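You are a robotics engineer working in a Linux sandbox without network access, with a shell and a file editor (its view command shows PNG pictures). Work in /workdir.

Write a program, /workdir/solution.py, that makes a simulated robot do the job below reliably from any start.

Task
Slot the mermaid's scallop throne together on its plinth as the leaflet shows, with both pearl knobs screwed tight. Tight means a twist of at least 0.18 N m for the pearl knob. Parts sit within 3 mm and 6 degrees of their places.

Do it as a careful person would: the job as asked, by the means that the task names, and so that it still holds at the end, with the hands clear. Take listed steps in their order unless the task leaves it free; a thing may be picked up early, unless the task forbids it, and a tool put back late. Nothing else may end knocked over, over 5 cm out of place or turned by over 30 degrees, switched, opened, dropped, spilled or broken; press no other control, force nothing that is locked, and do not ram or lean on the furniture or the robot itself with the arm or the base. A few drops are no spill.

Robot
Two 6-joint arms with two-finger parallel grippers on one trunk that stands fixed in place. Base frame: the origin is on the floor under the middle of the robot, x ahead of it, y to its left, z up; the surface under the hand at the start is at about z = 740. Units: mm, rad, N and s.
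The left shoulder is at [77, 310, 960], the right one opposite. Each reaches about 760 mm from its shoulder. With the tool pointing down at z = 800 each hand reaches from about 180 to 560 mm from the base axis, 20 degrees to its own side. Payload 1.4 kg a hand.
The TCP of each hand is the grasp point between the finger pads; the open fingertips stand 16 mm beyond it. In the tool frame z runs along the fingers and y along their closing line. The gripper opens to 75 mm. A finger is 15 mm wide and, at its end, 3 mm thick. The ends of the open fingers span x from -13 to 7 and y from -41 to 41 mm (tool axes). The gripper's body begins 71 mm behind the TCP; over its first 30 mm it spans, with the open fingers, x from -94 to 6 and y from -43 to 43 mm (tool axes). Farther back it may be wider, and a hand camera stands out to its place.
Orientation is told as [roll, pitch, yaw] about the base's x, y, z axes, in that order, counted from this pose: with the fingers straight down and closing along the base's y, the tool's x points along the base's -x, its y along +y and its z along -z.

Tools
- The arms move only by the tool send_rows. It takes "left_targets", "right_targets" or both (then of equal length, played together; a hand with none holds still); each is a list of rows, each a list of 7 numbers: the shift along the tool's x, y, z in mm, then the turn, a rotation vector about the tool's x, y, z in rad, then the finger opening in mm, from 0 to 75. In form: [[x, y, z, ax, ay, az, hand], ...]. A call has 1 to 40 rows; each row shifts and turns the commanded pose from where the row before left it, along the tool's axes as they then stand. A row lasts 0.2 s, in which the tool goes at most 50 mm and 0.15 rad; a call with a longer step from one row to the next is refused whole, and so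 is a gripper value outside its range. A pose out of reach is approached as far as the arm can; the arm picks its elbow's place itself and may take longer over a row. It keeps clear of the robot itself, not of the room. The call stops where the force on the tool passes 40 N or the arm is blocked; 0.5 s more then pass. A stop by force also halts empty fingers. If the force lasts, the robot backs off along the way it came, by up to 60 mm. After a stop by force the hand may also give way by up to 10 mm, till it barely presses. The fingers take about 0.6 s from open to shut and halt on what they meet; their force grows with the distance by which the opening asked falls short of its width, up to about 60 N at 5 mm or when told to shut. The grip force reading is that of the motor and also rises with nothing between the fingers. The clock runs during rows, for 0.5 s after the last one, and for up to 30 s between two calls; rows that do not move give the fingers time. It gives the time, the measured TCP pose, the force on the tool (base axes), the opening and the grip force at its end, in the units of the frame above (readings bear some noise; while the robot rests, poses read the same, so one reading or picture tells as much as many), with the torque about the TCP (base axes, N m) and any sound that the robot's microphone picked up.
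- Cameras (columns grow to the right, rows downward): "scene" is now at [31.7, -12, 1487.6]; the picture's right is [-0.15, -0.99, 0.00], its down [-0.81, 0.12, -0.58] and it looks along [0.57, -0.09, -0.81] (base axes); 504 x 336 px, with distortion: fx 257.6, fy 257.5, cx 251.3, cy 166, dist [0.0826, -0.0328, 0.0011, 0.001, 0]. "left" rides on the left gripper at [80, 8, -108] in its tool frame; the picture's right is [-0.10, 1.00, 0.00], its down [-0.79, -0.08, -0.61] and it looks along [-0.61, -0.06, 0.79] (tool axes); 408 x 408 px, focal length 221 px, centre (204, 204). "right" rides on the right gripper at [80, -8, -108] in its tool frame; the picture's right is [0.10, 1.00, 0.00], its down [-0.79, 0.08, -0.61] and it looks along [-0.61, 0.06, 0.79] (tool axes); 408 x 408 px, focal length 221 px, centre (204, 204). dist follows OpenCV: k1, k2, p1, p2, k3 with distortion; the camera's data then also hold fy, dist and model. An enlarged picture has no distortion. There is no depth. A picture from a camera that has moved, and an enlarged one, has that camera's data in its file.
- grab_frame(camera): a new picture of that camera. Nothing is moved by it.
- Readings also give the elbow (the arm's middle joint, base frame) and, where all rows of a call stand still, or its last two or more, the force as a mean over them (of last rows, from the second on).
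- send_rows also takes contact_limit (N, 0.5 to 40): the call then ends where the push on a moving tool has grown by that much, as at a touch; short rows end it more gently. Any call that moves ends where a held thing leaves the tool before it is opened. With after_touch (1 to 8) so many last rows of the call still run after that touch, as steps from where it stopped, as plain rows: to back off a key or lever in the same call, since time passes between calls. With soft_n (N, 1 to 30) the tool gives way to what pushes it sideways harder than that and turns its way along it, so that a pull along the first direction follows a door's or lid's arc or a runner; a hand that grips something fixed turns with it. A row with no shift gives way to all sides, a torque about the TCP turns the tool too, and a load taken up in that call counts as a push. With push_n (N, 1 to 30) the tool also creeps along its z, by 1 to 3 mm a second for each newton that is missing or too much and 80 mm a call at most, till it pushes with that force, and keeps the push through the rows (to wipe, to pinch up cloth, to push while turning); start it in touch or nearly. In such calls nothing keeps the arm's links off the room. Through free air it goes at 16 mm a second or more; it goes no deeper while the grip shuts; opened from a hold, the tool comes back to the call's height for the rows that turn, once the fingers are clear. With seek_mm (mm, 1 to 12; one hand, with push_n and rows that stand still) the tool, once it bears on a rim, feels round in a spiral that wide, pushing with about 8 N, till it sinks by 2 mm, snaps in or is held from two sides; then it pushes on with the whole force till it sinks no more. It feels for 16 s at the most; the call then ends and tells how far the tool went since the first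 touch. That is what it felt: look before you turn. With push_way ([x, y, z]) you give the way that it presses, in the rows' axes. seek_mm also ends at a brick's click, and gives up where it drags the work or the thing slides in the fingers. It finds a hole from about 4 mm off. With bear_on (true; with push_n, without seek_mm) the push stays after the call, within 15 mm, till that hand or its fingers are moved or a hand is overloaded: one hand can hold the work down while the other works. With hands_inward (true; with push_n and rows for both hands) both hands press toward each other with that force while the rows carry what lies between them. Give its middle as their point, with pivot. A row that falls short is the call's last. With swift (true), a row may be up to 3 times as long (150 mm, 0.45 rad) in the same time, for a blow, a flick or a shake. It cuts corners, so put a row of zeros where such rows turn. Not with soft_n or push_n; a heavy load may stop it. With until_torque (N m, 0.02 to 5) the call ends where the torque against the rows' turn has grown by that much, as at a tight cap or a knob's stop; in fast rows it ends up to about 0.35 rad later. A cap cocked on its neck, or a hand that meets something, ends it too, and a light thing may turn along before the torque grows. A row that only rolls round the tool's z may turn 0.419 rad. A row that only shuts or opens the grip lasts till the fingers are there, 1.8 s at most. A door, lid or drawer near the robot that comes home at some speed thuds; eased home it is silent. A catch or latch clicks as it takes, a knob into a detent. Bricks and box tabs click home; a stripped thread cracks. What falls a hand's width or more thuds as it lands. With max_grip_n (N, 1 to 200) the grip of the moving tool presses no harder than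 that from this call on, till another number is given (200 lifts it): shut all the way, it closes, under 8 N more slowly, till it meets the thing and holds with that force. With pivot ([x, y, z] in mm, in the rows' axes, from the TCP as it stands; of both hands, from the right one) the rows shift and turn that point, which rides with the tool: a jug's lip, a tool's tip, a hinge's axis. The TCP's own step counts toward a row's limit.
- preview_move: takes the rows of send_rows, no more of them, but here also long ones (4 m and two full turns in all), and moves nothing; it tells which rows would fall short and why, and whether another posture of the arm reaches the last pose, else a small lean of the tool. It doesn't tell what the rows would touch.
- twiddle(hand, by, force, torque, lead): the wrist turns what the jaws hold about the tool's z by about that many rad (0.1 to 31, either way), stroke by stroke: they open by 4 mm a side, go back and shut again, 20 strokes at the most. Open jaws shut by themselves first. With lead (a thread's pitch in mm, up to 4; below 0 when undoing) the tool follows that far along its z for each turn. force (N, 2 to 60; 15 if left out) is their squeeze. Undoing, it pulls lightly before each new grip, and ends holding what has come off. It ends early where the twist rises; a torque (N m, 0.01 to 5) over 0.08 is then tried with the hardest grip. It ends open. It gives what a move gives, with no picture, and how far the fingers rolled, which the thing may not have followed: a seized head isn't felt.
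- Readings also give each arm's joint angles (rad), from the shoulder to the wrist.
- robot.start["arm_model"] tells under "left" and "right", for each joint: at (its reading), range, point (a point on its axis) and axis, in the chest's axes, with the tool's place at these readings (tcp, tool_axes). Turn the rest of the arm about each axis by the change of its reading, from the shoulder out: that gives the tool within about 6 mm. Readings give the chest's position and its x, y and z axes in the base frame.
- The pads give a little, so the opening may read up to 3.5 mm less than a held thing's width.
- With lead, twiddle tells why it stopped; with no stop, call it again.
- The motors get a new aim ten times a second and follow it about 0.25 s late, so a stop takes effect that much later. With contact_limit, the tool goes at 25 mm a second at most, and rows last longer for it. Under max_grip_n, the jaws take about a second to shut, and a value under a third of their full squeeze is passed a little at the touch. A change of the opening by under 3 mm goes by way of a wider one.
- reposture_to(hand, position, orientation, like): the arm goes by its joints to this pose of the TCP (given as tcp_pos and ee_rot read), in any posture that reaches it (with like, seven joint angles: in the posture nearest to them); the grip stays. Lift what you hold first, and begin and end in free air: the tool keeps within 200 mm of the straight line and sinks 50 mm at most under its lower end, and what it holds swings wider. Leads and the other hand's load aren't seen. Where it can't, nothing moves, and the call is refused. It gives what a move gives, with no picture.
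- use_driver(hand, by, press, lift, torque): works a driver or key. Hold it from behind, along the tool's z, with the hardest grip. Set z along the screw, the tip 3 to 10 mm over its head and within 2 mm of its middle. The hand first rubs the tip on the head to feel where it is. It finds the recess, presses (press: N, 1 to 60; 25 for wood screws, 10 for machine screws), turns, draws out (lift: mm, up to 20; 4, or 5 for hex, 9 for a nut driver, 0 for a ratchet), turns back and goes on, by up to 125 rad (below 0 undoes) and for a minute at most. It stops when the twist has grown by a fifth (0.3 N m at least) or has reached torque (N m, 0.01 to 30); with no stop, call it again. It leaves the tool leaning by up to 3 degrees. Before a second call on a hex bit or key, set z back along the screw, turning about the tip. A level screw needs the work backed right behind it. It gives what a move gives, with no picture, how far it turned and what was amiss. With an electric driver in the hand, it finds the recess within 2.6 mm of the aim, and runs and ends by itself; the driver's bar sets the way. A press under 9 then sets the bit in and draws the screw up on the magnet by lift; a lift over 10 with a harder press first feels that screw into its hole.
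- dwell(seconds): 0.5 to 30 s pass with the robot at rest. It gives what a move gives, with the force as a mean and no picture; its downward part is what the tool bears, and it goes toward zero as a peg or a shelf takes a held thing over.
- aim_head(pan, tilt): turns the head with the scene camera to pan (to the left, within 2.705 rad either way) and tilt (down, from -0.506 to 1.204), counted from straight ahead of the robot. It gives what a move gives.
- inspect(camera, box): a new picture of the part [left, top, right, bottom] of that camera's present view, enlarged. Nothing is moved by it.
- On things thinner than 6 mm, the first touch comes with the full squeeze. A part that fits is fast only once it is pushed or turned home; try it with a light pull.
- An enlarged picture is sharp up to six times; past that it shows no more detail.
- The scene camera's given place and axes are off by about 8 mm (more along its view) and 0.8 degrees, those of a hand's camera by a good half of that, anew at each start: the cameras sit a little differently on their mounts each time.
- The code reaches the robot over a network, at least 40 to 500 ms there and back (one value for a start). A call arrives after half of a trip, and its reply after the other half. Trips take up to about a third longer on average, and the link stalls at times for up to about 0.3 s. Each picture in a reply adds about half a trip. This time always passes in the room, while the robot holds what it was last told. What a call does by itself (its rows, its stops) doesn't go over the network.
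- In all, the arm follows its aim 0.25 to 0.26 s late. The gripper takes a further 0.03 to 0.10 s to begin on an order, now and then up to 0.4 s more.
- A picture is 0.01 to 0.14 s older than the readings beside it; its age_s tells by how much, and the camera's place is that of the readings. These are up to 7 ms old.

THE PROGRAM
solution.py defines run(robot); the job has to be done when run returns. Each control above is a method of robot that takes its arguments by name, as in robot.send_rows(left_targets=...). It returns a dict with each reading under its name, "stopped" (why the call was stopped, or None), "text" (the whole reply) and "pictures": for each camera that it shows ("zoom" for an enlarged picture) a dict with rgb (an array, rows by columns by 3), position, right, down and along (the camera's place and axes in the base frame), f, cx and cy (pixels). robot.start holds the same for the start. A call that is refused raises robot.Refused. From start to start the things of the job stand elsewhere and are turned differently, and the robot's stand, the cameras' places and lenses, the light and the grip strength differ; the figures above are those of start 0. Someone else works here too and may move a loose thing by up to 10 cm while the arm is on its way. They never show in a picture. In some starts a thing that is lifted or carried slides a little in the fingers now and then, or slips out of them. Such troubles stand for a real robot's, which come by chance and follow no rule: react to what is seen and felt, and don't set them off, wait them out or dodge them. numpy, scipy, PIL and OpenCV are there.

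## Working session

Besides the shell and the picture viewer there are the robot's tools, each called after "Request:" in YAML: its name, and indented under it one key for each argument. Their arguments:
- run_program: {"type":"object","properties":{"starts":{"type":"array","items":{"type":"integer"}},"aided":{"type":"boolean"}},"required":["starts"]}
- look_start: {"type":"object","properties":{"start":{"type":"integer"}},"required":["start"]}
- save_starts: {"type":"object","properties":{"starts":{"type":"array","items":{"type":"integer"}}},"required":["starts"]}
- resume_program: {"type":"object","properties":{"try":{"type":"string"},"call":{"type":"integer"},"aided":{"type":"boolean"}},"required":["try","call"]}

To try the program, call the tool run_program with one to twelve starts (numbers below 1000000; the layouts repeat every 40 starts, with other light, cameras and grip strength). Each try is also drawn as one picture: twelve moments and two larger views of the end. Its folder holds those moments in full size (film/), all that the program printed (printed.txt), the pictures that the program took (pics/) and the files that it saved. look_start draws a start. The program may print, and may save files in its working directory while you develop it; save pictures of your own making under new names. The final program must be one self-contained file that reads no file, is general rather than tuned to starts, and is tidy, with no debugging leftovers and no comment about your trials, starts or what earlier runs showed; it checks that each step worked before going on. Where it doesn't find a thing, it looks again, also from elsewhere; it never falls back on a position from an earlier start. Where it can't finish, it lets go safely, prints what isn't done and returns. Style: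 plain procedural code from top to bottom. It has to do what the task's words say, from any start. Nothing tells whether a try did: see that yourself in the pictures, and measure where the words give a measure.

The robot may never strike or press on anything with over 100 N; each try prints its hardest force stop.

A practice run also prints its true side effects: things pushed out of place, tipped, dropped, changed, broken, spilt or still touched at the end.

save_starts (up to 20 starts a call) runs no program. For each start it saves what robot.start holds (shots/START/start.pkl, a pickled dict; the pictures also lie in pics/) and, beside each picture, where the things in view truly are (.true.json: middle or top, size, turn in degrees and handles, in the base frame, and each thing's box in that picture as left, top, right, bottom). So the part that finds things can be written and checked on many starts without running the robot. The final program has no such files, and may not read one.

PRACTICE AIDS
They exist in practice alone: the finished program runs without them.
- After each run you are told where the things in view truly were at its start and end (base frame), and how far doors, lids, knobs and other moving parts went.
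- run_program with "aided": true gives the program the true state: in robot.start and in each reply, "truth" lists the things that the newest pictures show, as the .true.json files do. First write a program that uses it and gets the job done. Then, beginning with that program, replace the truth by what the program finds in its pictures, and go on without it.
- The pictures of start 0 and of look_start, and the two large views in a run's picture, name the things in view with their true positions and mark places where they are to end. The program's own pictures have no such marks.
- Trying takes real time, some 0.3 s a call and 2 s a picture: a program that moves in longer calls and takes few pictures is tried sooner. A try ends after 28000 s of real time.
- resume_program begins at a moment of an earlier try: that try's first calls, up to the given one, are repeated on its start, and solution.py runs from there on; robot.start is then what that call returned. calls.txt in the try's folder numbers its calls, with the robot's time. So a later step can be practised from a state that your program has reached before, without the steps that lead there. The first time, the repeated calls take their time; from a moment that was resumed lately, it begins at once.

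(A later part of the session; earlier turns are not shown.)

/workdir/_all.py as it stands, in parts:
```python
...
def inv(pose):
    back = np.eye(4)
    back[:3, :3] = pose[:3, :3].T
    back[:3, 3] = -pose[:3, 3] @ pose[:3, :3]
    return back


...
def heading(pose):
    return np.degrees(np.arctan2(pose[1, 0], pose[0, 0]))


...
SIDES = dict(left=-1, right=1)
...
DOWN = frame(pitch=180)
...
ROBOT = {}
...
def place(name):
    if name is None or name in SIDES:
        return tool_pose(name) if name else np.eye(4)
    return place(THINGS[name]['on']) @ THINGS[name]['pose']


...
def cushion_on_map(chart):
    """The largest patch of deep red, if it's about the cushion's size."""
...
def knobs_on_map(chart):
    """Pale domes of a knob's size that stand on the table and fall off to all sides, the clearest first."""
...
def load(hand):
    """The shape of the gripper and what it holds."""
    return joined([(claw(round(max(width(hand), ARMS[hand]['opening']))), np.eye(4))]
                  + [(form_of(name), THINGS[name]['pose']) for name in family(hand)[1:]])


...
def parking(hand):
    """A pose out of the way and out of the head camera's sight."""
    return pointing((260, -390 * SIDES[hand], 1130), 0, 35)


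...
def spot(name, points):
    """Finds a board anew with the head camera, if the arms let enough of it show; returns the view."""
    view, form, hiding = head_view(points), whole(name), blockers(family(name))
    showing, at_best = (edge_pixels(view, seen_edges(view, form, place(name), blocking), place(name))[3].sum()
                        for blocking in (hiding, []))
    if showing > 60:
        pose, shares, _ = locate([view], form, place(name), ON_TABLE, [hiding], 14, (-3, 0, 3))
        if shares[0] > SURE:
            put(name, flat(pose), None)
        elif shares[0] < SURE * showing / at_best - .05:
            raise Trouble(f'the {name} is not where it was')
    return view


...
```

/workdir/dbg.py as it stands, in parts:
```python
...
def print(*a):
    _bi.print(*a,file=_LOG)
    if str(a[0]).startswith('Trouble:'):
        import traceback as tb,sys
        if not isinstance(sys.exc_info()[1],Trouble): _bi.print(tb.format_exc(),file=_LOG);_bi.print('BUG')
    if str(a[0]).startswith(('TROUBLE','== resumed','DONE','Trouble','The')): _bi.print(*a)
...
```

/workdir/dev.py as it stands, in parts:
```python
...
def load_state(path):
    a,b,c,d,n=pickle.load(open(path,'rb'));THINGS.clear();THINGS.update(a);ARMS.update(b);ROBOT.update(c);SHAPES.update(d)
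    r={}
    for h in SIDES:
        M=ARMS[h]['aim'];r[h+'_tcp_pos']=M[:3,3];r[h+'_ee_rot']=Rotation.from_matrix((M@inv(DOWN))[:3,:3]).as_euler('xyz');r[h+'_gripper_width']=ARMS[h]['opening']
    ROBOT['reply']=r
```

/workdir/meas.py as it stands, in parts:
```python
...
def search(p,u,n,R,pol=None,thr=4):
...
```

```bash
cd /workdir && cat > t30.py <<'EOF'
from dev import *
import re
for f in sorted(glob.glob('runs/03[1-7]*/log.txt')):
    L=open(f).read().split('\n');step='';takes=[]
    for i,l in enumerate(L):
        if l.startswith('STEP'): step=l
        if l.startswith('TAKE') and ('knob' in l or 'cushion' in l): takes.append(' '.join(l.split(']')[1].split()[:2]).replace(' left','').replace(' right',''))
        if l.startswith('Trouble') and 'where it was' in l:
            n=l[13:].split(' is')[0];m=re.search(r'state (trouble\d+)',L[i+2]) if i+2<len(L) else None
            try:
                load_state(f[:-7]+f'state_{m[1]}.pkl');old=place(n)
                ch=pickle.load(open(sorted([c for c in glob.glob(f[:-7]+'chart*.pkl') if int(re.search(r'chart(\d+)',c)[1])>int(m[1][7:])],key=lambda c:int(re.search(r'chart(\d+)',c)[1]))[0],'rb'))
                for h in SIDES:
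                    M=parking(h);r=ROBOT['reply'];r[h+'_tcp_pos']=M[:3,3];r[h+'_ee_rot']=Rotation.from_matrix((M@inv(DOWN))[:3,:3]).as_euler('xyz')
                new=[cushion_on_map(ch)] if n=='cushion' else knobs_on_map(ch)[:2]
                print(f[5:16],step[5:],takes,n,old[:2,3].round(),round(heading(old)),'->',[(p[:2,3].round().tolist(),round(heading(p))) for p in new])
            except Exception as e: print(f[5:16],step,n,'?')
EOF
python3 t30.py | cut -c1-230 | head -40
```

```text
031_start0/ 19 fit yellow 1 ['knob 2', 'cushion', 'cushion', 'knob 1', 'knob 2'] plinth [374.   5.] -83 -> [([353.0, -190.0], 0), ([582.0, -382.0], 0)]
031_start3/ 0 arrange ['knob 1'] knob 1 [580. 110.] 0 -> [([595.0, 205.0], 0), ([224.0, -139.0], 0)]
033_start43 12 tighten knob 1 ['knob 1', 'knob 2', 'cushion', 'knob 1', 'knob 2'] plinth [294. -15.] -63 -> []
033_start46 15 fit purple 1 ['knob 1', 'knob 2', 'cushion', 'knob 1', 'knob 2'] rib rack [346. 156.] -120 -> []
033_start46 15 fit purple 1 ['knob 1', 'knob 2', 'cushion', 'knob 1', 'knob 2'] rib rack [345. 156.] -119 -> []
033_start46 15 fit purple 1 ['knob 1', 'knob 2', 'cushion', 'knob 1', 'knob 2'] rib rack [345. 156.] -119 -> []
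033_start46 15 fit purple 1 ['knob 1', 'knob 2', 'cushion', 'knob 1', 'knob 2'] rib rack [345. 156.] -119 -> []
033_start46 STEP 15 fit purple 1 rib rack ?
033_start50 12 tighten knob 1 ['knob 1', 'knob 2', 'knob 1', 'knob 2'] plinth [323. -45.] -69 -> []
034_start49 1 lay_ready cushion ['knob 1', 'knob 2', 'cushion'] cushion [517.  67.] -41 -> [([567.0, 37.0], -41)]
034_start56 STEP 22 fit cushion cushion ?
035_start42 1 lay_ready cushion ['knob 1', 'knob 2', 'cushion'] cushion [643.  -6.] -7 -> [([642.0, -6.0], -8)]
035_start42 1 lay_ready cushion ['knob 1', 'knob 2', 'cushion', 'cushion'] cushion [642.  -6.] -8 -> [([642.0, -6.0], -8)]
035_start42 1 lay_ready cushion ['knob 1', 'knob 2', 'cushion', 'cushion', 'cushion'] cushion [642.  -6.] -8 -> [([642.0, -6.0], -8)]
035_start42 1 lay_ready cushion ['knob 1', 'knob 2', 'cushion', 'cushion', 'cushion', 'cushion'] cushion [642.  -6.] -8 -> [([642.0, -6.0], -8)]
035_start42 STEP 1 lay_ready cushion cushion ?
035_start59 0 arrange ['knob 1', 'knob 2'] knob 2 [400.  20.] 0 -> [([428.0, 111.0], 0), ([318.0, -200.0], 0)]
036_start42 0 arrange ['knob 1'] knob 1 [429.  88.] 0 -> [([447.0, -24.0], 0), ([432.0, 26.0], 0)]
036_start46 0 arrange ['knob 1', 'knob 1'] knob 1 [307.  80.] 0 -> [([307.0, 80.0], 0), ([259.0, -45.0], 0)]
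036_start46 7 fit knob 1 ['knob 1', 'knob 1', 'knob 2', 'cushion', 'knob 1', 'knob 1', 'knob 1'] knob 1 [ 338. -281.] 0 -> [([241.0, -280.0], 0), ([338.0, -280.0], 0)]
036_start46 7 fit knob 1 ['knob 1', 'knob 1', 'knob 2', 'cushion', 'knob 1', 'knob 1', 'knob 1', 'knob 1'] knob 1 [ 241. -280.] 0 -> [([241.0, -280.0], 0), ([338.0, -280.0], 0)]
036_start46 STEP 7 fit knob 1 knob 1 ?
037_start46 0 arrange ['knob 1'] knob 1 [306.  80.] 0 -> [([259.0, -45.0], 0), ([382.0, 40.0], 0)]
037_start57 7 fit knob 1 ['knob 1', 'knob 2', 'knob 1'] knob 1 [239. 142.] 0 -> [([240.0, -340.0], 0), ([269.0, 221.0], 0)]
```

```bash
cd /workdir && ls && wc -l src/*.py && cat build.py && cat main1.py && cat src/z_run.py
```

```text
__pycache__
_all.py
a1.txt
a2.txt
build.py
charts.pkl
cpairs.pkl
cpu.txt
cq.pkl
cush.pkl
dbg.py
dev.py
dry.sh
e40.py
e41.py
ed.py
exp.py
k1.txt
k2.txt
kin.py
knobviews.pkl
ks
ksim.py
kv.py
lay.py
lg.sh
m1.py
m10.py
m11.py
m12.py
m13.py
m14.py
m15.py
m16.py
m17.py
m18.py
m19.py
m2.py
m20.py
m21.py
m22.py
m23.py
m24.py
m25.py
m26.py
m27.py
m28.py
m3.py
m4.py
m5.py
m6.py
m7.py
m8.py
m9.py
main1.py
main2.py
main3.py
main4.py
meas.py
mont.py
ov.py
p1.txt
p2.txt
pics
runs
shots
solution.py
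src
src_033
src_036
src_037
start0
t1.py
t10.py
t11.py
t12.py
t13.py
t14.py
t15.py
t16.py
t17.py
t18.py
t19.py
t2.py
t20.py
t21.py
t22.py
t23.py
t24.py
t25.py
t26.py
t27.py
t28.py
t29.py
t3.py
t30.py
t4.py
t5.py
t6.py
t7.py
t8.py
t9.py
v
worlds.pkl
worlds2.pkl
x1.py
x2.py
    58 src/a_geometry.py
   142 src/b_shapes.py
   169 src/c_vision.py
    72 src/d_arm.py
   174 src/e_world.py
   195 src/f_survey.py
   190 src/g_motion.py
   104 src/h_sight.py
   310 src/i_plan.py
   237 src/j_handle.py
   150 src/k_fit.py
   120 src/l_start.py
   116 src/m_knob.py
   157 src/n_job.py
    11 src/z_run.py
  2205 total
"""build.py main.py : src/[a-y]*.py + main -> solution.py"""
import glob,sys
src=''.join(open(f).read() for f in sorted(glob.glob('/workdir/src/[a-y]_*.py')))
for f in sys.argv[1:]: src+='\n\n'+open(f).read()
open('/workdir/solution.py','w').write(src)
def run(robot):
    import traceback
    try:
        first=0
        if robot.start.get('time_s',1)>0: undump(robot);first=ROBOT['step']
        else: set_up(robot);ROBOT['step']=0;dump('setup')
        for k in range(first,len(STEPS)):
            ROBOT['step']=k;print('STEP',k,STEPS[k][0].__name__,*STEPS[k][1:]);persist(*STEPS[k]);ROBOT['step']=k+1;dump(f'{k+1:02d}')
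        print('DONE',_now())
    except Exception as e:
        print('TROUBLE',_now(),repr(e));print(traceback.format_exc());dump('trouble');give_up(STEPS[ROBOT.get('step',0):])
def run(robot):
    steps = list(STEPS)
    try:
        set_up(robot)
        while steps:
            persist(*steps[0])
            steps.pop(0)
        print('The throne is built.')
    except Exception as trouble:
        print(f'Giving up: {trouble}')
        give_up(steps)
```

```bash
cd /workdir && cat src/n_job.py
```

```text
# ---------------------------------------------------------------- the job

def lay_cushion(hand, goal):
    """Lays the cushion on the seat, front edge first."""
    name, leant = 'cushion', goal @ leaning('cushion', goal)
    travel_over(hand, place('plinth') @ leant @ inv(THINGS[name]['pose']), 45)
    for rise in (22, 9):
        bring(hand, name, frame(z=rise) @ place('plinth') @ leant)
        gauge(hand, name, goal)
    for rise in (5, 3.5):
        bring(hand, name, frame(z=rise) @ place('plinth') @ leant)
    settle(hand, frame(z=2) @ place('plinth') @ leant @ inv(THINGS[name]['pose']), 1.)
    sag = lag(hand)
    bring(hand, name, frame(z=-2) @ place(name), 3, (0, 0, -1.5), sag=sag)
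    let_go(hand, name, 'plinth', sag)
    try:
        measure_place(hand, name, goal)
    except Trouble:
        put(name, flat(place(name)), None)
        raise


def centre_cushion():
    """Where the cushion lies a little off its place, shuts the fingers lightly on it and slides it over."""
    name, goal = 'cushion', THINGS['cushion']['goal']
    grips = frame(z=9.5) @ frame(roll=10 * goal[1, 1]) @ frame(z=-7.5) @ np.array(GRIPS[name])
    options = [(ease(hand, [place(name)], [pose])[0, 0] - gap(tool_pose(hand), place(name) @ pose)[0] / 20, hand, pose)
               for hand in SIDES for pose in grips]
    _, hand, grip_pose = max(options, key=lambda option: option[0])
    aim = goal
    for limit in (1.5, 1.7, 2., 2.3, 2.6):
        if (np.linalg.norm(miss_of(name, goal), axis=1) < (limit, 4)).all():
            return
        approach(hand, name, grip_pose, 63)
        grip(hand, 0, 6)
        settle(hand, place('plinth') @ aim @ grip_pose, .7, 4)
        draw_off(hand, 63)
        measure_place(hand, name, goal)
        aim = aim @ frame(*-.6 * miss_of(name, goal)[0][:2].clip(-3, 3))
    raise Trouble('the cushion is not quite in its place')


def fit(name):
    """Takes a part from where it is and fits it."""
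    if kind_of(name) in FAR_GRIPS and THINGS[name]['on'] is None:
        lay_ready(name)
    elif THINGS[name]['on'] == 'rib rack':
        (return_rack if name == 'pink 1' else ready_rack)(name)
    hand = THINGS[name]['on']
    if hand not in SIDES:
        option = final_grip(name, place(name), place('plinth'), obstacles([name]))
        if not option:
            raise Trouble(f'no hand can fit the {name}')
        _, hand, grip_pose, target = option
        THINGS[name]['goal'] = min(places_of(name), key=lambda pose: gap(place('plinth') @ pose, target)[1])
        take(hand, name, grip_pose)
    goal = THINGS[name]['goal']
    if name in KNOBS:
        set_on(hand, name)
    elif name == 'cushion':
        lay_cushion(hand, goal)
    else:
        let_go(hand, name, 'plinth', insert(hand, name, goal, press_home))
        check_place(hand, name, goal)


def arrange():
    """Draws the racks and the plinth to where the arms can work at them, and clears their ways first."""
    draw_rack('plate rack', nearer_plate_rack(), 'rail 1')
    plinth, rack = plan_places()
    for name in (*KNOBS, 'cushion'):
        stow(name, plinth, rack)
    draw_rack('rib rack', rack, 'yellow 2')
    draw_plinth(plinth)


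def lay_ready(name):
    stow(name, place('plinth'), place('rib rack'))


def ready_rack(name):
    """Draws the rib rack to a better place, if this rib can't well be fitted from where it stands."""
    if rib_merit(name, place('rib rack')) < 0:
        goals = [frame(x, y) @ place('rib rack') @ frame(yaw=turn) for x in range(-100, 61, 20) for y in range(-80, 101, 20)
                 for turn in (-24, -12, 0, 12, 24)]
        goal, bend = rack_move([rib for rib, _ in RIBS[:-1] if THINGS[rib]['on'] == 'rib rack'], goals)
        draw_rack('rib rack', goal, 'yellow 2', bend=bend)


def return_rack(name):
    """Draws the rib rack back to about where it stood, by its last rib."""
    goal, bend = rack_move([name], homes(), home_costs)
    draw_rack('rib rack', goal, name, np.minimum((12, 8), (46, 28) - np.array(gap(ROBOT['rack home'], goal))), bend)


def check_seat():
    """Measures where the tightening has left the plinth and the seat."""
    for hand in SIDES:
        park(hand)
    find_board('plinth')
    check_place(None, 'seat', PLACES['seat'][0])


def check_throne():
    """Takes the hands away and makes sure that the parts on the seat are still in their places."""
    for hand in SIDES:
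        park(hand)
    find_board('plinth')
    view = head_view(surround('plinth', 10))
    for name in later(KNOBS[-1]):
        if not remeasure(name, [view], (1,) * 6) or (np.linalg.norm(miss_of(name, THINGS[name]['goal']), axis=1) > (3, 6)).any():
            print(f'The {name} may be out of its place.')


STEPS = [(arrange,), (lay_ready, 'cushion'), *[(fit, name) for name in ('panel 1', 'panel 2', 'rail 1', 'rail 2', 'seat')],
         *[(step, name) for name in KNOBS for step in (fit, run_down)], *[(tighten, name) for name in (KNOBS[1], *KNOBS)],
         (check_seat,), *[(fit, name) for name in later(KNOBS[-1])], (centre_cushion,), (check_throne,)]


def persist(step, *names):
    """Does a step; where it goes wrong, looks at the table again and has another go."""
    for attempt in range(8):
        try:
            if attempt:
                look_again()
            return step(*names)
        except Exception as trouble:
            print(f'Trouble: {trouble}')
    raise Trouble('the attempts are used up')


def free_spot(hand, name):
    """The nearest clear place on the table where a hand can set down what it holds."""
    held = THINGS[name]['pose']
    foot = -np.vstack(form_of(name)['solids'])[:, 2].min()
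    spots = np.array([frame(x, y, TABLE + foot, yaw=yaw) for x in range(260, 600, 30) for y in range(-450, 420, 30)
                      for yaw in range(0, 360, 30)])
    gaps = np.min([apart(name, spots, thing, place(thing)) for thing in on_table()], 0)
    spare = reach(hand, frame(z=35) @ spots @ inv(held))
    merit = gaps.clip(None, 50) + spare.clip(None, 30) - 999 * (beyond_table(name, spots) > -40)
    return spots[(merit - .02 * np.linalg.norm((spots - place(name))[:, :3, 3], axis=1)).argmax()]


def give_up(steps):
    """Sets down what the hands hold, takes them away, and tells which steps are left."""
    for hand in ARMS:
        try:
            back_off(hand)
            for name in family(hand)[1:]:
                THINGS[name]['spot'] = free_spot(hand, name)
                set_down(hand, name)
            park(hand)
        except Exception as trouble:
            print(f'Trouble: {trouble}')
    print('Not done: ' + ', '.join(' '.join([step.__name__.replace('_', ' '), *names]) for step, *names in steps))
```

```bash
cd /workdir && cat src/a_geometry.py src/b_shapes.py src/d_arm.py
```

```text
"""Builds the scallop throne: panels, rails, seat, knobs, ribs and cushion, in the leaflet's order."""
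from functools import lru_cache
from itertools import product

import cv2
import numpy as np
from numpy.lib.stride_tricks import sliding_window_view
from scipy.spatial import ConvexHull
from scipy.spatial.transform import Rotation


# ---------------------------------------------------------------- poses (4 x 4, mm)

def frame(x=0., y=0., z=0., roll=0., pitch=0., yaw=0.):
    """The pose at a place, turned by degrees about x, then y, then z."""
    a, b, c = np.radians((roll, pitch, yaw))
    sa, ca, sb, cb, sc, cc = np.sin(a), np.cos(a), np.sin(b), np.cos(b), np.sin(c), np.cos(c)
    return np.array([[cc * cb, cc * sb * sa - sc * ca, cc * sb * ca + sc * sa, x],
                     [sc * cb, sc * sb * sa + cc * ca, sc * sb * ca - cc * sa, y],
                     [-sb, cb * sa, cb * ca, z],
                     [0, 0, 0, 1]])


def inv(pose):
    back = np.eye(4)
    back[:3, :3] = pose[:3, :3].T
    back[:3, 3] = -pose[:3, 3] @ pose[:3, :3]
    return back


def from_step(step):
    """The pose for a shift and a rotation vector."""
    pose = frame(*step[:3])
    pose[:3, :3] = Rotation.from_rotvec(step[3:]).as_matrix()
    return pose


def to_step(pose):
    return np.r_[pose[:3, 3], Rotation.from_matrix(pose[:3, :3]).as_rotvec()]


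def carry(pose, points):
    return np.asarray(points, float) @ pose[:3, :3].T + pose[:3, 3]


def heading(pose):
    return np.degrees(np.arctan2(pose[1, 0], pose[0, 0]))


def gap(a, b):
    """The distance (mm) and the angle (degrees) between two poses."""
    step = to_step(inv(a) @ b)
    return np.linalg.norm(step[:3]), np.degrees(np.linalg.norm(step[3:]))


def wrap(degrees):
    return (degrees + 180) % 360 - 180


# ---------------------------------------------------------------- shapes of the things
# A shape holds convex solids, which block sight and motion, and points along its edges. An edge point is a row of
# place, direction, the normals of its two faces and its kind.

CREASE, RIM, OUTLINE = 0, 1, 2


def edge(a, b, first, second, kind=CREASE, step=4., least=1):
    a, b = np.array(a, float), np.array(b, float)
    length = np.linalg.norm(b - a)
    count = max(least, round(length / step))
    along = (np.arange(count) + 1.5) / (count + 2)
    return np.c_[a + along[:, None] * (b - a), np.tile(np.r_[(b - a) / length, first, second, kind], (count, 1))]


def ring(x, y, radius, sides=16):
    return [(x + radius * np.cos(a), y + radius * np.sin(a)) for a in np.arange(sides) * 2 * np.pi / sides]


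def oblong(x, y, length, width):
    return [(x + i * length / 2, y + j * width / 2) for i, j in ((-1, -1), (1, -1), (1, 1), (-1, 1))]


def layers(outline, *heights):
    return np.array([(x, y, z) for z in heights for x, y in outline], float)


def rim(outline, z, least=4):
    """The edges round a hole, which is darker than the face that it is in."""
    points = layers(outline, z)
    return np.vstack([edge(a, b, (0, 0, 1), (0, 0, 1), RIM, 4., least) for a, b in zip(points, np.roll(points, -1, 0))])


def prism(outline, low, high, step=4., least=1):
    """The edges of an anticlockwise outline raised from low to high."""
    points = layers(outline, 0)
    sides = np.roll(points, -1, 0) - points
    normals = np.cross(sides, (0, 0, 1)) / np.linalg.norm(sides, axis=1)[:, None]
    rows = []
    for point, side, normal, before in zip(points, sides, normals, np.roll(normals, 1, 0)):
        for z, face in ((low, -1), (high, 1)):
            rows.append(edge(point + (0, 0, z), point + side + (0, 0, z), (0, 0, face), normal, CREASE, step))
        rows.append(edge(point + (0, 0, low), point + (0, 0, high), before, normal,
                         CREASE if before @ normal < .8 else OUTLINE, step, least))
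    return np.vstack(rows)


def rounded(points, step=3.):
    """The edges of a smooth convex solid, which show only where they are its outline."""
    hull = ConvexHull(points)
    normals = hull.equations[:, :3]
    return np.vstack([edge(*hull.points[np.intersect1d(hull.simplices[i], hull.simplices[j])], normals[i], normals[j],
                           OUTLINE, step)
                      for i, near in enumerate(hull.neighbors) for j in near
                      if i < j and normals[i] @ normals[j] < .9999])


def bounds(solid):
    """The planes of a convex solid's faces and of the box round it."""
    box = np.vstack([np.c_[np.eye(3), -solid.max(0)], np.c_[-np.eye(3), solid.min(0)]])
    return np.unique(np.vstack([ConvexHull(solid).equations, box]).round(5), axis=0)


def shape(edges, solids):
    return dict(edges=np.vstack(edges), solids=solids, planes=[bounds(solid) for solid in solids])


def moved_edges(pose, edges):
    turned = (edges[:, 3:12].reshape(-1, 3) @ pose[:3, :3].T).reshape(-1, 9)
    return np.c_[carry(pose, edges[:, :3]), turned, edges[:, 12]]


def moved_planes(pose, planes):
    return planes @ inv(pose)


def plate(outline, pieces, step=6.):
    """A 6 mm plate that stands in its x-z plane."""
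    upright = frame(roll=90)
    return shape([moved_edges(upright, prism(outline, -3, 3, step, 5))],
                 [carry(upright, layers(piece, -3, 3)) for piece in pieces])


def notched_plate(length, height, notch, top):
    """A plate with two notches, 15 mm deep, in its top or bottom; its origin is the middle of its foot."""
    stops = (length / 2, notch + 3.4, notch - 3.4, 3.4 - notch, -3.4 - notch, -length / 2)
    levels = (0, 0, 15, 15, 0, 0, 15, 15, 0, 0)
    outline = [(-length / 2, 0), (length / 2, 0)] + [(x, height - z) for x, z in zip(np.repeat(stops, 2)[1:-1], levels)]
    pieces = [oblong(0, height / 2 - 7.5, length, height - 15)]
    pieces += [oblong((a + b) / 2, height / 2, a - b, height) for a, b in zip(stops[::2], stops[1::2])]
    if top:
        return plate(outline, pieces)
    return plate([(-x, height - z) for x, z in outline], [[(-x, height - z) for x, z in piece] for piece in pieces])


def rib_plate(x, z, half, cap, lean):
    """A rib that leans to +x, given by its head; its origin is the middle of its shoulder."""
    head = carry(frame(x, z, yaw=-lean), [(half * np.cos(a), cap * np.sin(a), 0) for a in np.linspace(0, np.pi, 9)])
    blade = [(9.35, 0), *head[:, :2], (-9.35, 0)]
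    return plate([(-6, 0), (-6, -TENON), (6, -TENON), (6, 0)] + blade, [blade, oblong(0, -TENON / 2 + 1, 12, TENON + 2)], 3.)


def board(length, width, height, holes):
    outline = oblong(0, 0, length, width)
    return [prism(outline, 0, height, 6.)] + [rim(hole, height, 16 // len(hole)) for hole in holes], [layers(outline, 0, height)]


TABLE = 740.
TENON = 16.
POSTS = ((-68, -35), (68, -35))
POST_TOP = 97.
HEADS = dict(purple=(32.9, 39.9, 10.4, 12.7, 42), orange=(35.7, 64.1, 14.7, 13.2, 28),
             yellow=(23.9, 84.6, 18.8, 13.5, 15), pink=(0, 93.2, 20.6, 13.9, 0))
ROWS = (-63, -21, 21, 63)
KNOB_PROFILE = ((8.5, 0), (12.85, 4), (13.8, 9), (13.8, 14), (13.1, 17.5), (11.3, 21), (5.5, 24))
CUSHION_PROFILE = ((.75, 0), (.95, 3.4), (1, 9), (.95, 15.2))


def make_shapes():
    shapes = {colour: rib_plate(*head) for colour, head in HEADS.items()}
    shapes['panel'] = notched_plate(90, 70, 28, True)
    shapes['rail'] = notched_plate(116, 30, 45, False)
    edges, solids = board(190, 150, 20, [oblong(x, 0, 6.8, 90.8) for x in (-45, 45)])
    shapes['plinth'] = shape(edges + [prism(ring(*post, 2.9), 20, POST_TOP - 1) for post in POSTS],
                             solids + [layers(ring(*post, 2.9, 8), 20, POST_TOP) for post in POSTS])
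    edges, solids = board(170, 110, 7, [ring(*post, 3.7) for post in POSTS])
    comb = oblong(0, 40, 156, 22)
    shapes['seat'] = shape(edges + [prism(comb, 7, 23, 6.)] + [rim(oblong(21 * k, 40, 12.8, 6.8), 23) for k in range(-3, 4)],
                           solids + [layers(comb, 6, 23)])
    shapes['rib rack'] = shape(*board(200, 160, 22, [oblong(x, y, 12.8, 7.1) for x in (-75, 25) for y in ROWS]))
    shapes['plate rack'] = shape(*board(140, 160, 16, [oblong(0, y, 122, 7.2) for y in ROWS]))
    barrel = np.vstack([layers(ring(0, 0, radius, 20), z) for radius, z in KNOB_PROFILE])
    shapes['knob'] = shape([rounded(barrel)], [barrel[::2]])
    outline = np.array([np.sign(point) * np.abs(point) ** .5 * (43, 27.9) for point in ring(0, 0, 1, 32)])
    barrel = np.vstack([layers(outline * scale, z) for scale, z in CUSHION_PROFILE])
    shapes['cushion'] = shape([rounded(barrel), rim(ring(0, 0, 4)[::-1], 17, 1)], [barrel[::2]])
    return shapes


SHAPES = make_shapes()


# ---------------------------------------------------------------- the arms' joints

SIDES = dict(left=-1, right=1)
LOWEST = np.array([-2.583, -1.536, .035, -1.536, .035, -2.059])
HIGHEST = np.array([3.019, 2.059, 3.054, 1.536, 3.107, 2.059])
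STIFFNESS = np.array([80, 80, 80, 10, 10, 10])
UPPER_ARM, FOREARM = 264., np.hypot(245, 60)
FLANGE = frame(166.3, 0, -44, pitch=90)
DOWN = frame(pitch=180)


def shoulder(hand):
    return np.array([60., -300 * SIDES[hand], 960])


def links(hand, joints):
    """The poses of the six links and of the tool."""
    side, (a, b, c, d, e, f) = SIDES[hand], np.degrees(joints)
    poses = [frame(*shoulder(hand), yaw=side * a)]
    for step in (frame(20, pitch=b), frame(z=UPPER_ARM, pitch=c - 90), frame(245, 0, 60, pitch=d),
                 frame(74, yaw=side * (90 - e)), frame(roll=side * f), FLANGE):
        poses.append(poses[-1] @ step)
    return poses


def solve(hand, poses):
    """The joint angles for one or many poses of the tool, and how many mm the arm could still stretch."""
    side, wrist = SIDES[hand], poses @ inv(FLANGE)
    x, y, z = np.moveaxis(wrist[..., :3, 3] - shoulder(hand), -1, 0)
    pan = np.arctan2(y, x)
    ahead = np.cos(pan)[..., None] * wrist[..., 0, :3] + np.sin(pan)[..., None] * wrist[..., 1, :3]
    aside = np.cos(pan)[..., None] * wrist[..., 1, :3] - np.sin(pan)[..., None] * wrist[..., 0, :3]
    pitch = np.arctan2(-wrist[..., 2, 0], ahead[..., 0])
    up = np.sin(pitch)[..., None] * ahead + np.cos(pitch)[..., None] * wrist[..., 2, :3]
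    out, rise = np.hypot(x, y) - 20 - 74 * np.cos(pitch), z + 74 * np.sin(pitch)
    span = np.hypot(out, rise)
    bend = np.arccos(np.clip((span ** 2 - UPPER_ARM ** 2 - FOREARM ** 2) / (2 * UPPER_ARM * FOREARM), -1, 1))
    upper = np.arctan2(out, rise) - np.arctan2(FOREARM * np.sin(bend), UPPER_ARM + FOREARM * np.cos(bend))
    elbow = bend + np.arctan2(60, 245)
    joints = np.stack([side * pan, upper, elbow, pitch - upper - elbow + np.pi / 2,
                       np.pi / 2 - side * np.arcsin(aside[..., 0].clip(-1, 1)),
                       side * np.arctan2(up[..., 1], up[..., 2])], -1)
    return joints, UPPER_ARM + FOREARM - span


def leeway(hand, poses):
    """How far the poses are from the end of the arm's reach, in mm; a degree at a joint's limit counts 2 mm."""
    joints, slack = solve(hand, poses)
    return np.minimum(slack, 2 * np.degrees(np.minimum(joints - LOWEST, HIGHEST - joints).min(-1)))


def jacobian(hand, joints):
    poses, side = links(hand, joints), SIDES[hand]
    axes = [pose[:3, k] * sign for pose, k, sign in zip(poses, (2, 1, 1, 1, 2, 0), (side, 1, 1, 1, -side, side))]
    return np.array([np.r_[np.cross(axis, poses[-1][:3, 3] - pose[:3, 3]), axis] for axis, pose in zip(axes, poses)]).T


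def pointing(place, yaw=0., pitch=0.):
    """The tool's pose with the fingers down, raised forward by pitch and then turned by yaw."""
    return frame(*place, pitch=-pitch, yaw=yaw) @ DOWN


def nudged(pose, step):
    """A pose shifted, and turned about its own origin, in the base's axes."""
    return frame(*(pose[:3, 3] + step[:3])) @ from_step(np.r_[0, 0, 0, step[3:]]) @ frame(*-pose[:3, 3]) @ pose


def between(a, b):
    """The step that nudges pose a into pose b."""
    return np.r_[b[:3, 3] - a[:3, 3], to_step(b @ inv(a))[3:]]
```

```bash
cd /workdir && cat src/e_world.py src/g_motion.py
```

```text
# ---------------------------------------------------------------- what is known of the room
# Each thing has a kind of shape and a pose on its holder: another thing, a hand, or None for the room.

THINGS = {}
ARMS = {}
ROBOT = {}


class Trouble(Exception):
    """A step did not work."""


def read_pose(hand):
    reply = ROBOT['reply']
    return frame(*reply[hand + '_tcp_pos'], *np.degrees(reply[hand + '_ee_rot'])) @ DOWN


def width(hand):
    return ROBOT['reply'][hand + '_gripper_width']


def error_likeness(a, b):
    """How the errors of the tool's pose in two postures go together."""
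    (joints_a, jacobian_a), (joints_b, jacobian_b) = a, b
    near = np.exp(-((joints_a - joints_b) ** 2).sum() / 2)
    return (jacobian_a @ jacobian_b.T * (.03 ** 2 + .012 ** 2 * near)
            + np.diag([15, 15, 8, .01, .01, .02]) ** 2 + np.diag([5, 5, 3, .004, .004, .007]) ** 2 * near)


def arm_error(hand, pose):
    """The step from a pose as read to the true pose, learned from the hand camera's sightings."""
    sightings = ARMS[hand]['sightings']
    if not sightings:
        return np.zeros(6)
    joints = solve(hand, pose)[0]
    here = joints, jacobian(hand, joints)
    learned = np.hstack([error_likeness(here, posture) for posture, _ in sightings]) @ ARMS[hand]['weights']
    return learned + ARMS[hand]['rest'] * np.exp(-((joints - sightings[-1][0][0]) ** 2).sum() / .5)


def learn_error(hand, true_pose):
    arm, read = ARMS[hand], read_pose(hand)
    joints = solve(hand, read)[0]
    arm['sightings'] = [old for old in arm['sightings'] if abs(old[0][0] - joints).max() > .08][-24:]
    arm['sightings'].append(((joints, jacobian(hand, joints)), between(read, true_pose)))
    postures, errors = zip(*arm['sightings'])
    noise = np.array([1.5, 1.5, 1, .005, .005, .006]) ** 2
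    likeness = np.block([[error_likeness(a, b) for b in postures] for a in postures])
    arm['weights'] = np.linalg.solve(likeness + np.diag(np.tile(noise, len(errors))), np.concatenate(errors))
    arm['rest'] = noise * arm['weights'][-6:]


def tool_pose(hand):
    read = read_pose(hand)
    return nudged(read, arm_error(hand, read))


def as_read(hand, pose):
    """What the readings will say with the tool truly at this pose."""
    read = pose
    for _ in range(3):
        read = nudged(pose, -arm_error(hand, read))
    return read


def place(name):
    if name is None or name in SIDES:
        return tool_pose(name) if name else np.eye(4)
    return place(THINGS[name]['on']) @ THINGS[name]['pose']


def put(name, pose, on):
    THINGS[name].update(on=on, pose=inv(place(on)) @ pose)


def family(name):
    """A thing and all that rests on it."""
    return [name] + [member for other, thing in THINGS.items() if thing['on'] == name for member in family(other)]


def form_of(name):
    return SHAPES[THINGS[name]['kind']]


def joined(parts):
    """One shape from pairs of shape and pose."""
    return dict(edges=np.vstack([moved_edges(pose, form['edges']) for form, pose in parts]),
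                planes=[moved_planes(pose, planes) for form, pose in parts for planes in form['planes']],
                solids=[carry(pose, solid) for form, pose in parts for solid in form['solids']])


def whole(name):
    return joined([(form_of(member), inv(place(name)) @ place(member)) for member in family(name)])


def block(x0, x1, y0, y1, z0, z1):
    return layers(oblong((x0 + x1) / 2, (y0 + y1) / 2, x1 - x0, y1 - y0), z0, z1)


def wire(solids, step=8.):
    """A shape from solids alone, with points along their sides."""
    return shape([rounded(solid, step) for solid in solids], solids)


FINGER = wire([np.vstack([block(-7, 7, -.5, 3.5, 16, 16), block(-31, 7, -.5, 8.5, -12, -12)]),
               np.vstack([block(-31, 7, 0, 8.5, -12, -12), block(-72, 7, 1, 24, -49, -49), block(-95, 7, 2, 25, -66, -66)])])
PALM = wire([block(-95, 7, -47, 47, -105, -65), block(-85, -3, -40, 40, -250, -105), block(-10, 75, -14, 14, -135, -112),
             block(66, 102, -24, 24, -134, -96)], 12.)
LIMBS = [wire(solids, 30.) for solids in ([block(-35, 35, -35, 35, 0, 300)],
                                          [block(-35, 70, -34, 34, -30, 85), block(40, 275, -27, 27, 33, 90)],
                                          [block(-30, 105, -32, 32, -28, 65)])]
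DECK = wire([block(-100, 175, -400, 400, 790, 855)], 20.)


@lru_cache
def gripper(opening):
    mirror = np.diag([1., -1, 1, 1])
    return joined([(PALM, np.eye(4)), (FINGER, frame(y=opening / 2)), (FINGER, mirror @ frame(y=opening / 2))])


@lru_cache
def claw(opening):
    """The gripper as it may bump into things, with the gap between its fingers filled."""
    return joined([(PALM, np.eye(4)),
                   (wire([np.vstack([carry(frame(y=opening / 2), solid) * (1, side, 1) for side in (-1, 1)])
                          for solid in FINGER['solids']]), np.eye(4))])


def arm_parts(hand):
    poses = links(hand, solve(hand, read_pose(hand))[0])
    return [(gripper(round(width(hand))), tool_pose(hand)), *zip(LIMBS, poses[1:])]


def blockers(skip=()):
    """The planes of all known solids but those of the things to skip."""
    parts = [(form_of(name), place(name)) for name in THINGS if name not in skip]
    parts += arm_parts('left') + arm_parts('right') + [(DECK, np.eye(4))]
    return [moved_planes(pose, planes) for form, pose in parts for planes in form['planes']]


def obstacle(form, pose):
    points = carry(pose, np.vstack([form['edges'][::2, :3], *form['solids']]))
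    return points, [moved_planes(pose, planes) for planes in form['planes']], points.min(0), points.max(0)


def obstacles(skip=()):
    return [obstacle(DECK, np.eye(4))] + [obstacle(form_of(name), place(name)) for name in THINGS if name not in skip]


def outside(points, solids):
    return min((planes[:, :3] @ points.T + planes[:, 3:]).max(0).min() for planes in solids)


def clearance(form, pose, room, most=40.):
    """How far a shape at a pose is from the obstacles, up to most mm."""
    points, planes, low, high = obstacle(form, pose)
    for other_points, other_planes, other_low, other_high in room:
        if (other_low < high + most).all() and (other_high > low - most).all():
            most = min(most, outside(points, other_planes), outside(other_points, planes))
    return most


def over_table(form, pose):
    return carry(pose, np.vstack(form['solids']))[:, 2].min() - TABLE


def reach(hand, poses):
    """The arm's leeway at many true poses that lie near each other."""
    poses = np.array(poses)
    error = arm_error(hand, poses.reshape(-1, 4, 4)[poses.size // 32])
    read = from_step(np.r_[0, 0, 0, -error[3:]]) @ poses
    read[..., :3, 3] = poses[..., :3, 3] - error[:3]
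    return leeway(hand, read)


# ---------------------------------------------------------------- moving the arms
# An arm's aim is the pose, as read, that it was last told to take.

UP = np.array([0, 0, 1.])


def act(control, **arguments):
    ROBOT['reply'] = getattr(ROBOT['controls'], control)(**arguments)
    return ROBOT['reply']


def line(a, b, stride, least=1):
    """Poses from a to b, at most stride mm apart."""
    step = between(a, b)
    count = max(least, int(max(np.linalg.norm(step[:3]) / stride, np.linalg.norm(step[3:]) / .1)) + 1)
    return [nudged(a, step * (k + 1) / count) for k in range(count)]


def play(hand, aims, **options):
    """Leads an arm's aim through these poses, one a row; tells whether it ran to the end."""
    arm = ARMS[hand]
    rows = [[*to_step(inv(a) @ b).tolist(), float(arm['opening'])] for a, b in zip([arm['aim']] + aims, aims)]
    for first in range(0, len(rows), 40):
        reply = act('send_rows', **{hand + '_targets': rows[first:first + 40]}, **options)
        if reply['stopped'] or 'out of reach' in reply['text']:
            arm['aim'] = read_pose(hand)
            return False
    arm['aim'] = aims[-1]
    return True


def grip(hand, opening, force=200):
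    ARMS[hand]['opening'] = opening
    play(hand, [ARMS[hand]['aim']] * 2, max_grip_n=force)


def lag(hand):
    """The step from the tool to its aim, which in free air is the joints' sag and friction."""
    return between(read_pose(hand), ARMS[hand]['aim'])


def glide(hand, pose, stride=15.):
    """Moves the tool straight to a true pose, with the lag that it has."""
    return play(hand, line(ARMS[hand]['aim'], nudged(as_read(hand, pose), lag(hand)), stride))


def shift(hand, step, stride=15.):
    """Moves the aim by a step in the base's axes."""
    aim = ARMS[hand]['aim']
    return play(hand, line(aim, nudged(aim, np.r_[step, np.zeros(6 - len(step))]), stride))


def lift(hand, height, stride=6.):
    """Raises the tool straight up, as far as the arm reaches."""
    aim = ARMS[hand]['aim']
    way = line(aim, frame(z=height) @ aim, stride)
    play(hand, way[:max(1, np.append(leeway(hand, np.array(way)) > 2, False).argmin())])


def settle(hand, pose, within=1.5, tries=3):
    """Makes up for the joints' sag and friction till the tool rests at a true pose."""
    for _ in range(tries):
        miss = between(tool_pose(hand), pose)
        if np.linalg.norm(miss * (1, 1, .6, 50, 50, 50)) < within:
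            break
        shift(hand, .8 * miss)


def relax(hand):
    """Takes the load off the joints."""
    play(hand, line(ARMS[hand]['aim'], read_pose(hand), 15))


def pressing(hand, aim, force, point):
    """The aim that makes the soft joints press with this force (N) at a point, while the tool stays where it is."""
    joints = solve(hand, aim)[0]
    wrench = np.r_[force, np.cross(point - aim[:3, 3], force)] / 1000
    return links(hand, joints + jacobian(hand, joints).T @ wrench / STIFFNESS)[-1]


def swing(hand, start, end, up, inward):
    """Poses by the joints from start to end; on the way the shoulder turns up and inward by so many rad."""
    a, b = solve(hand, np.array([start, end]))[0]
    count = 3
    while True:
        times = np.linspace(0, 1, count + 1)
        eased = times - .8 * np.sin(2 * np.pi * times) / (2 * np.pi)
        direct = a + np.outer(eased, b - a)
        joints = direct + np.outer(np.sin(np.pi * times), (inward, -up, -.3 * up, .7 * up, 0, 0))
        joints = joints.clip(np.minimum(direct, LOWEST + .15), np.maximum(direct, HIGHEST - .15))
        poses = [start] + [links(hand, angles)[-1] for angles in joints[1:-1]] + [end]
        longest = (np.max([gap(*pair) for pair in zip(poses, poses[1:])], 0) / (48, 8.3)).max()
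        if longest < 1:
            return poses[1:]
        count = int(count * longest) + 1


def outward(hand, point):
    ray = (point - shoulder(hand)) * (1, 1, 0)
    return ray / np.linalg.norm(ray)


def load(hand):
    """The shape of the gripper and what it holds."""
    return joined([(claw(round(max(width(hand), ARMS[hand]['opening']))), np.eye(4))]
                  + [(form_of(name), THINGS[name]['pose']) for name in family(hand)[1:]])


def route(hand, *ends):
    """The shortest clear way between two aims: the room that it lacks (mm, as a negative number), and its aims."""
    form, room = load(hand), obstacles(family(hand))

    def room_at(aim):
        true = nudged(aim, arm_error(hand, aim))
        return min(clearance(form, true, room), over_table(form, true))

    exits = []
    for end in ends:
        least, across = min(room_at(end) - 2, 12), np.cross(outward(hand, end[:3, 3]), UP)
        ways = [(0, [], end)]
        for height in (40, 80, 120):
            for lean in (0, .15, .3):
                top = nudged(end, np.r_[height * UP, lean * across])
                way = line(end, top, 20)
                if leeway(hand, np.array(way)).min() > 5 and min(map(room_at, way)) > least:
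                    ways.append((height, way, top))
                    break
        exits.append(ways)
    best = None
    choices = sorted(product(*exits, (0, .15, .3, .5), (0, .2, .4)),
                     key=lambda choice: choice[0][0] + choice[1][0] + 400 * choice[2] + 700 * choice[3])
    for (_, way_out, start), (_, way_in, end), *arc in choices:
        middle, spare = swing(hand, start, end, *arc), 0.
        floors = [(aim, room_at(aim) - 2) for aim in (start, end)]
        for aim in middle[:-1]:
            spare = min(spare, room_at(aim) - min(30, *[floor + .25 * gap(aim, near)[0] for near, floor in floors]))
            if best and spare <= best[0]:
                break
        else:
            best = spare, way_out + middle + way_in[-2::-1] + [ends[1]] * bool(way_in)
            if spare == 0:
                break
    return best


def parking(hand):
    """A pose out of the way and out of the head camera's sight."""
    return pointing((260, -390 * SIDES[hand], 1130), 0, 35)


def clear_way(hand, pose):
    """The aims that lead to a true pose, if need be by way of the parking pose."""
    start, end, aside = ARMS[hand]['aim'], as_read(hand, pose), as_read(hand, parking(hand))
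    spare, aims = route(hand, start, end)
    if spare < -12 and min(gap(aside, start)[0], gap(aside, end)[0]) > 60:
        (first, way_out), (second, way_back) = route(hand, start, aside), route(hand, aside, end)
        if min(first, second) > spare + 3:
            spare, aims = min(first, second), way_out + way_back
    if spare < -22 or leeway(hand, end) < 0:
        raise Trouble(f'the {hand} arm has no clear way')
    return aims


def travel(hand, pose):
    """Takes the tool to a true pose; where a joint comes to its end, it finds a new way from there."""
    for _ in range(3):
        if np.any(np.array(gap(read_pose(hand), ARMS[hand]['aim'])) > (12, 3)):
            ARMS[hand]['aim'] = read_pose(hand)
        if play(hand, clear_way(hand, pose)):
            return
        if ROBOT['reply']['stopped']:
            break
    raise Trouble(f'the {hand} arm was stopped on its way')


def travel_over(hand, pose, rise):
    """Takes the tool to rise mm over a true pose, or a little lower where the arm doesn't reach so high."""
    poses = [frame(z=rise - less) @ pose for less in (0, 5, 10, 15)]
    travel(hand, poses[np.append(reach(hand, poses[:-1]) > 5, True).argmax()])


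def park(hand):
    if gap(tool_pose(hand), parking(hand))[0] > 60:
        travel(hand, parking(hand))


def other(hand):
    return 'left' if hand == 'right' else 'right'
```

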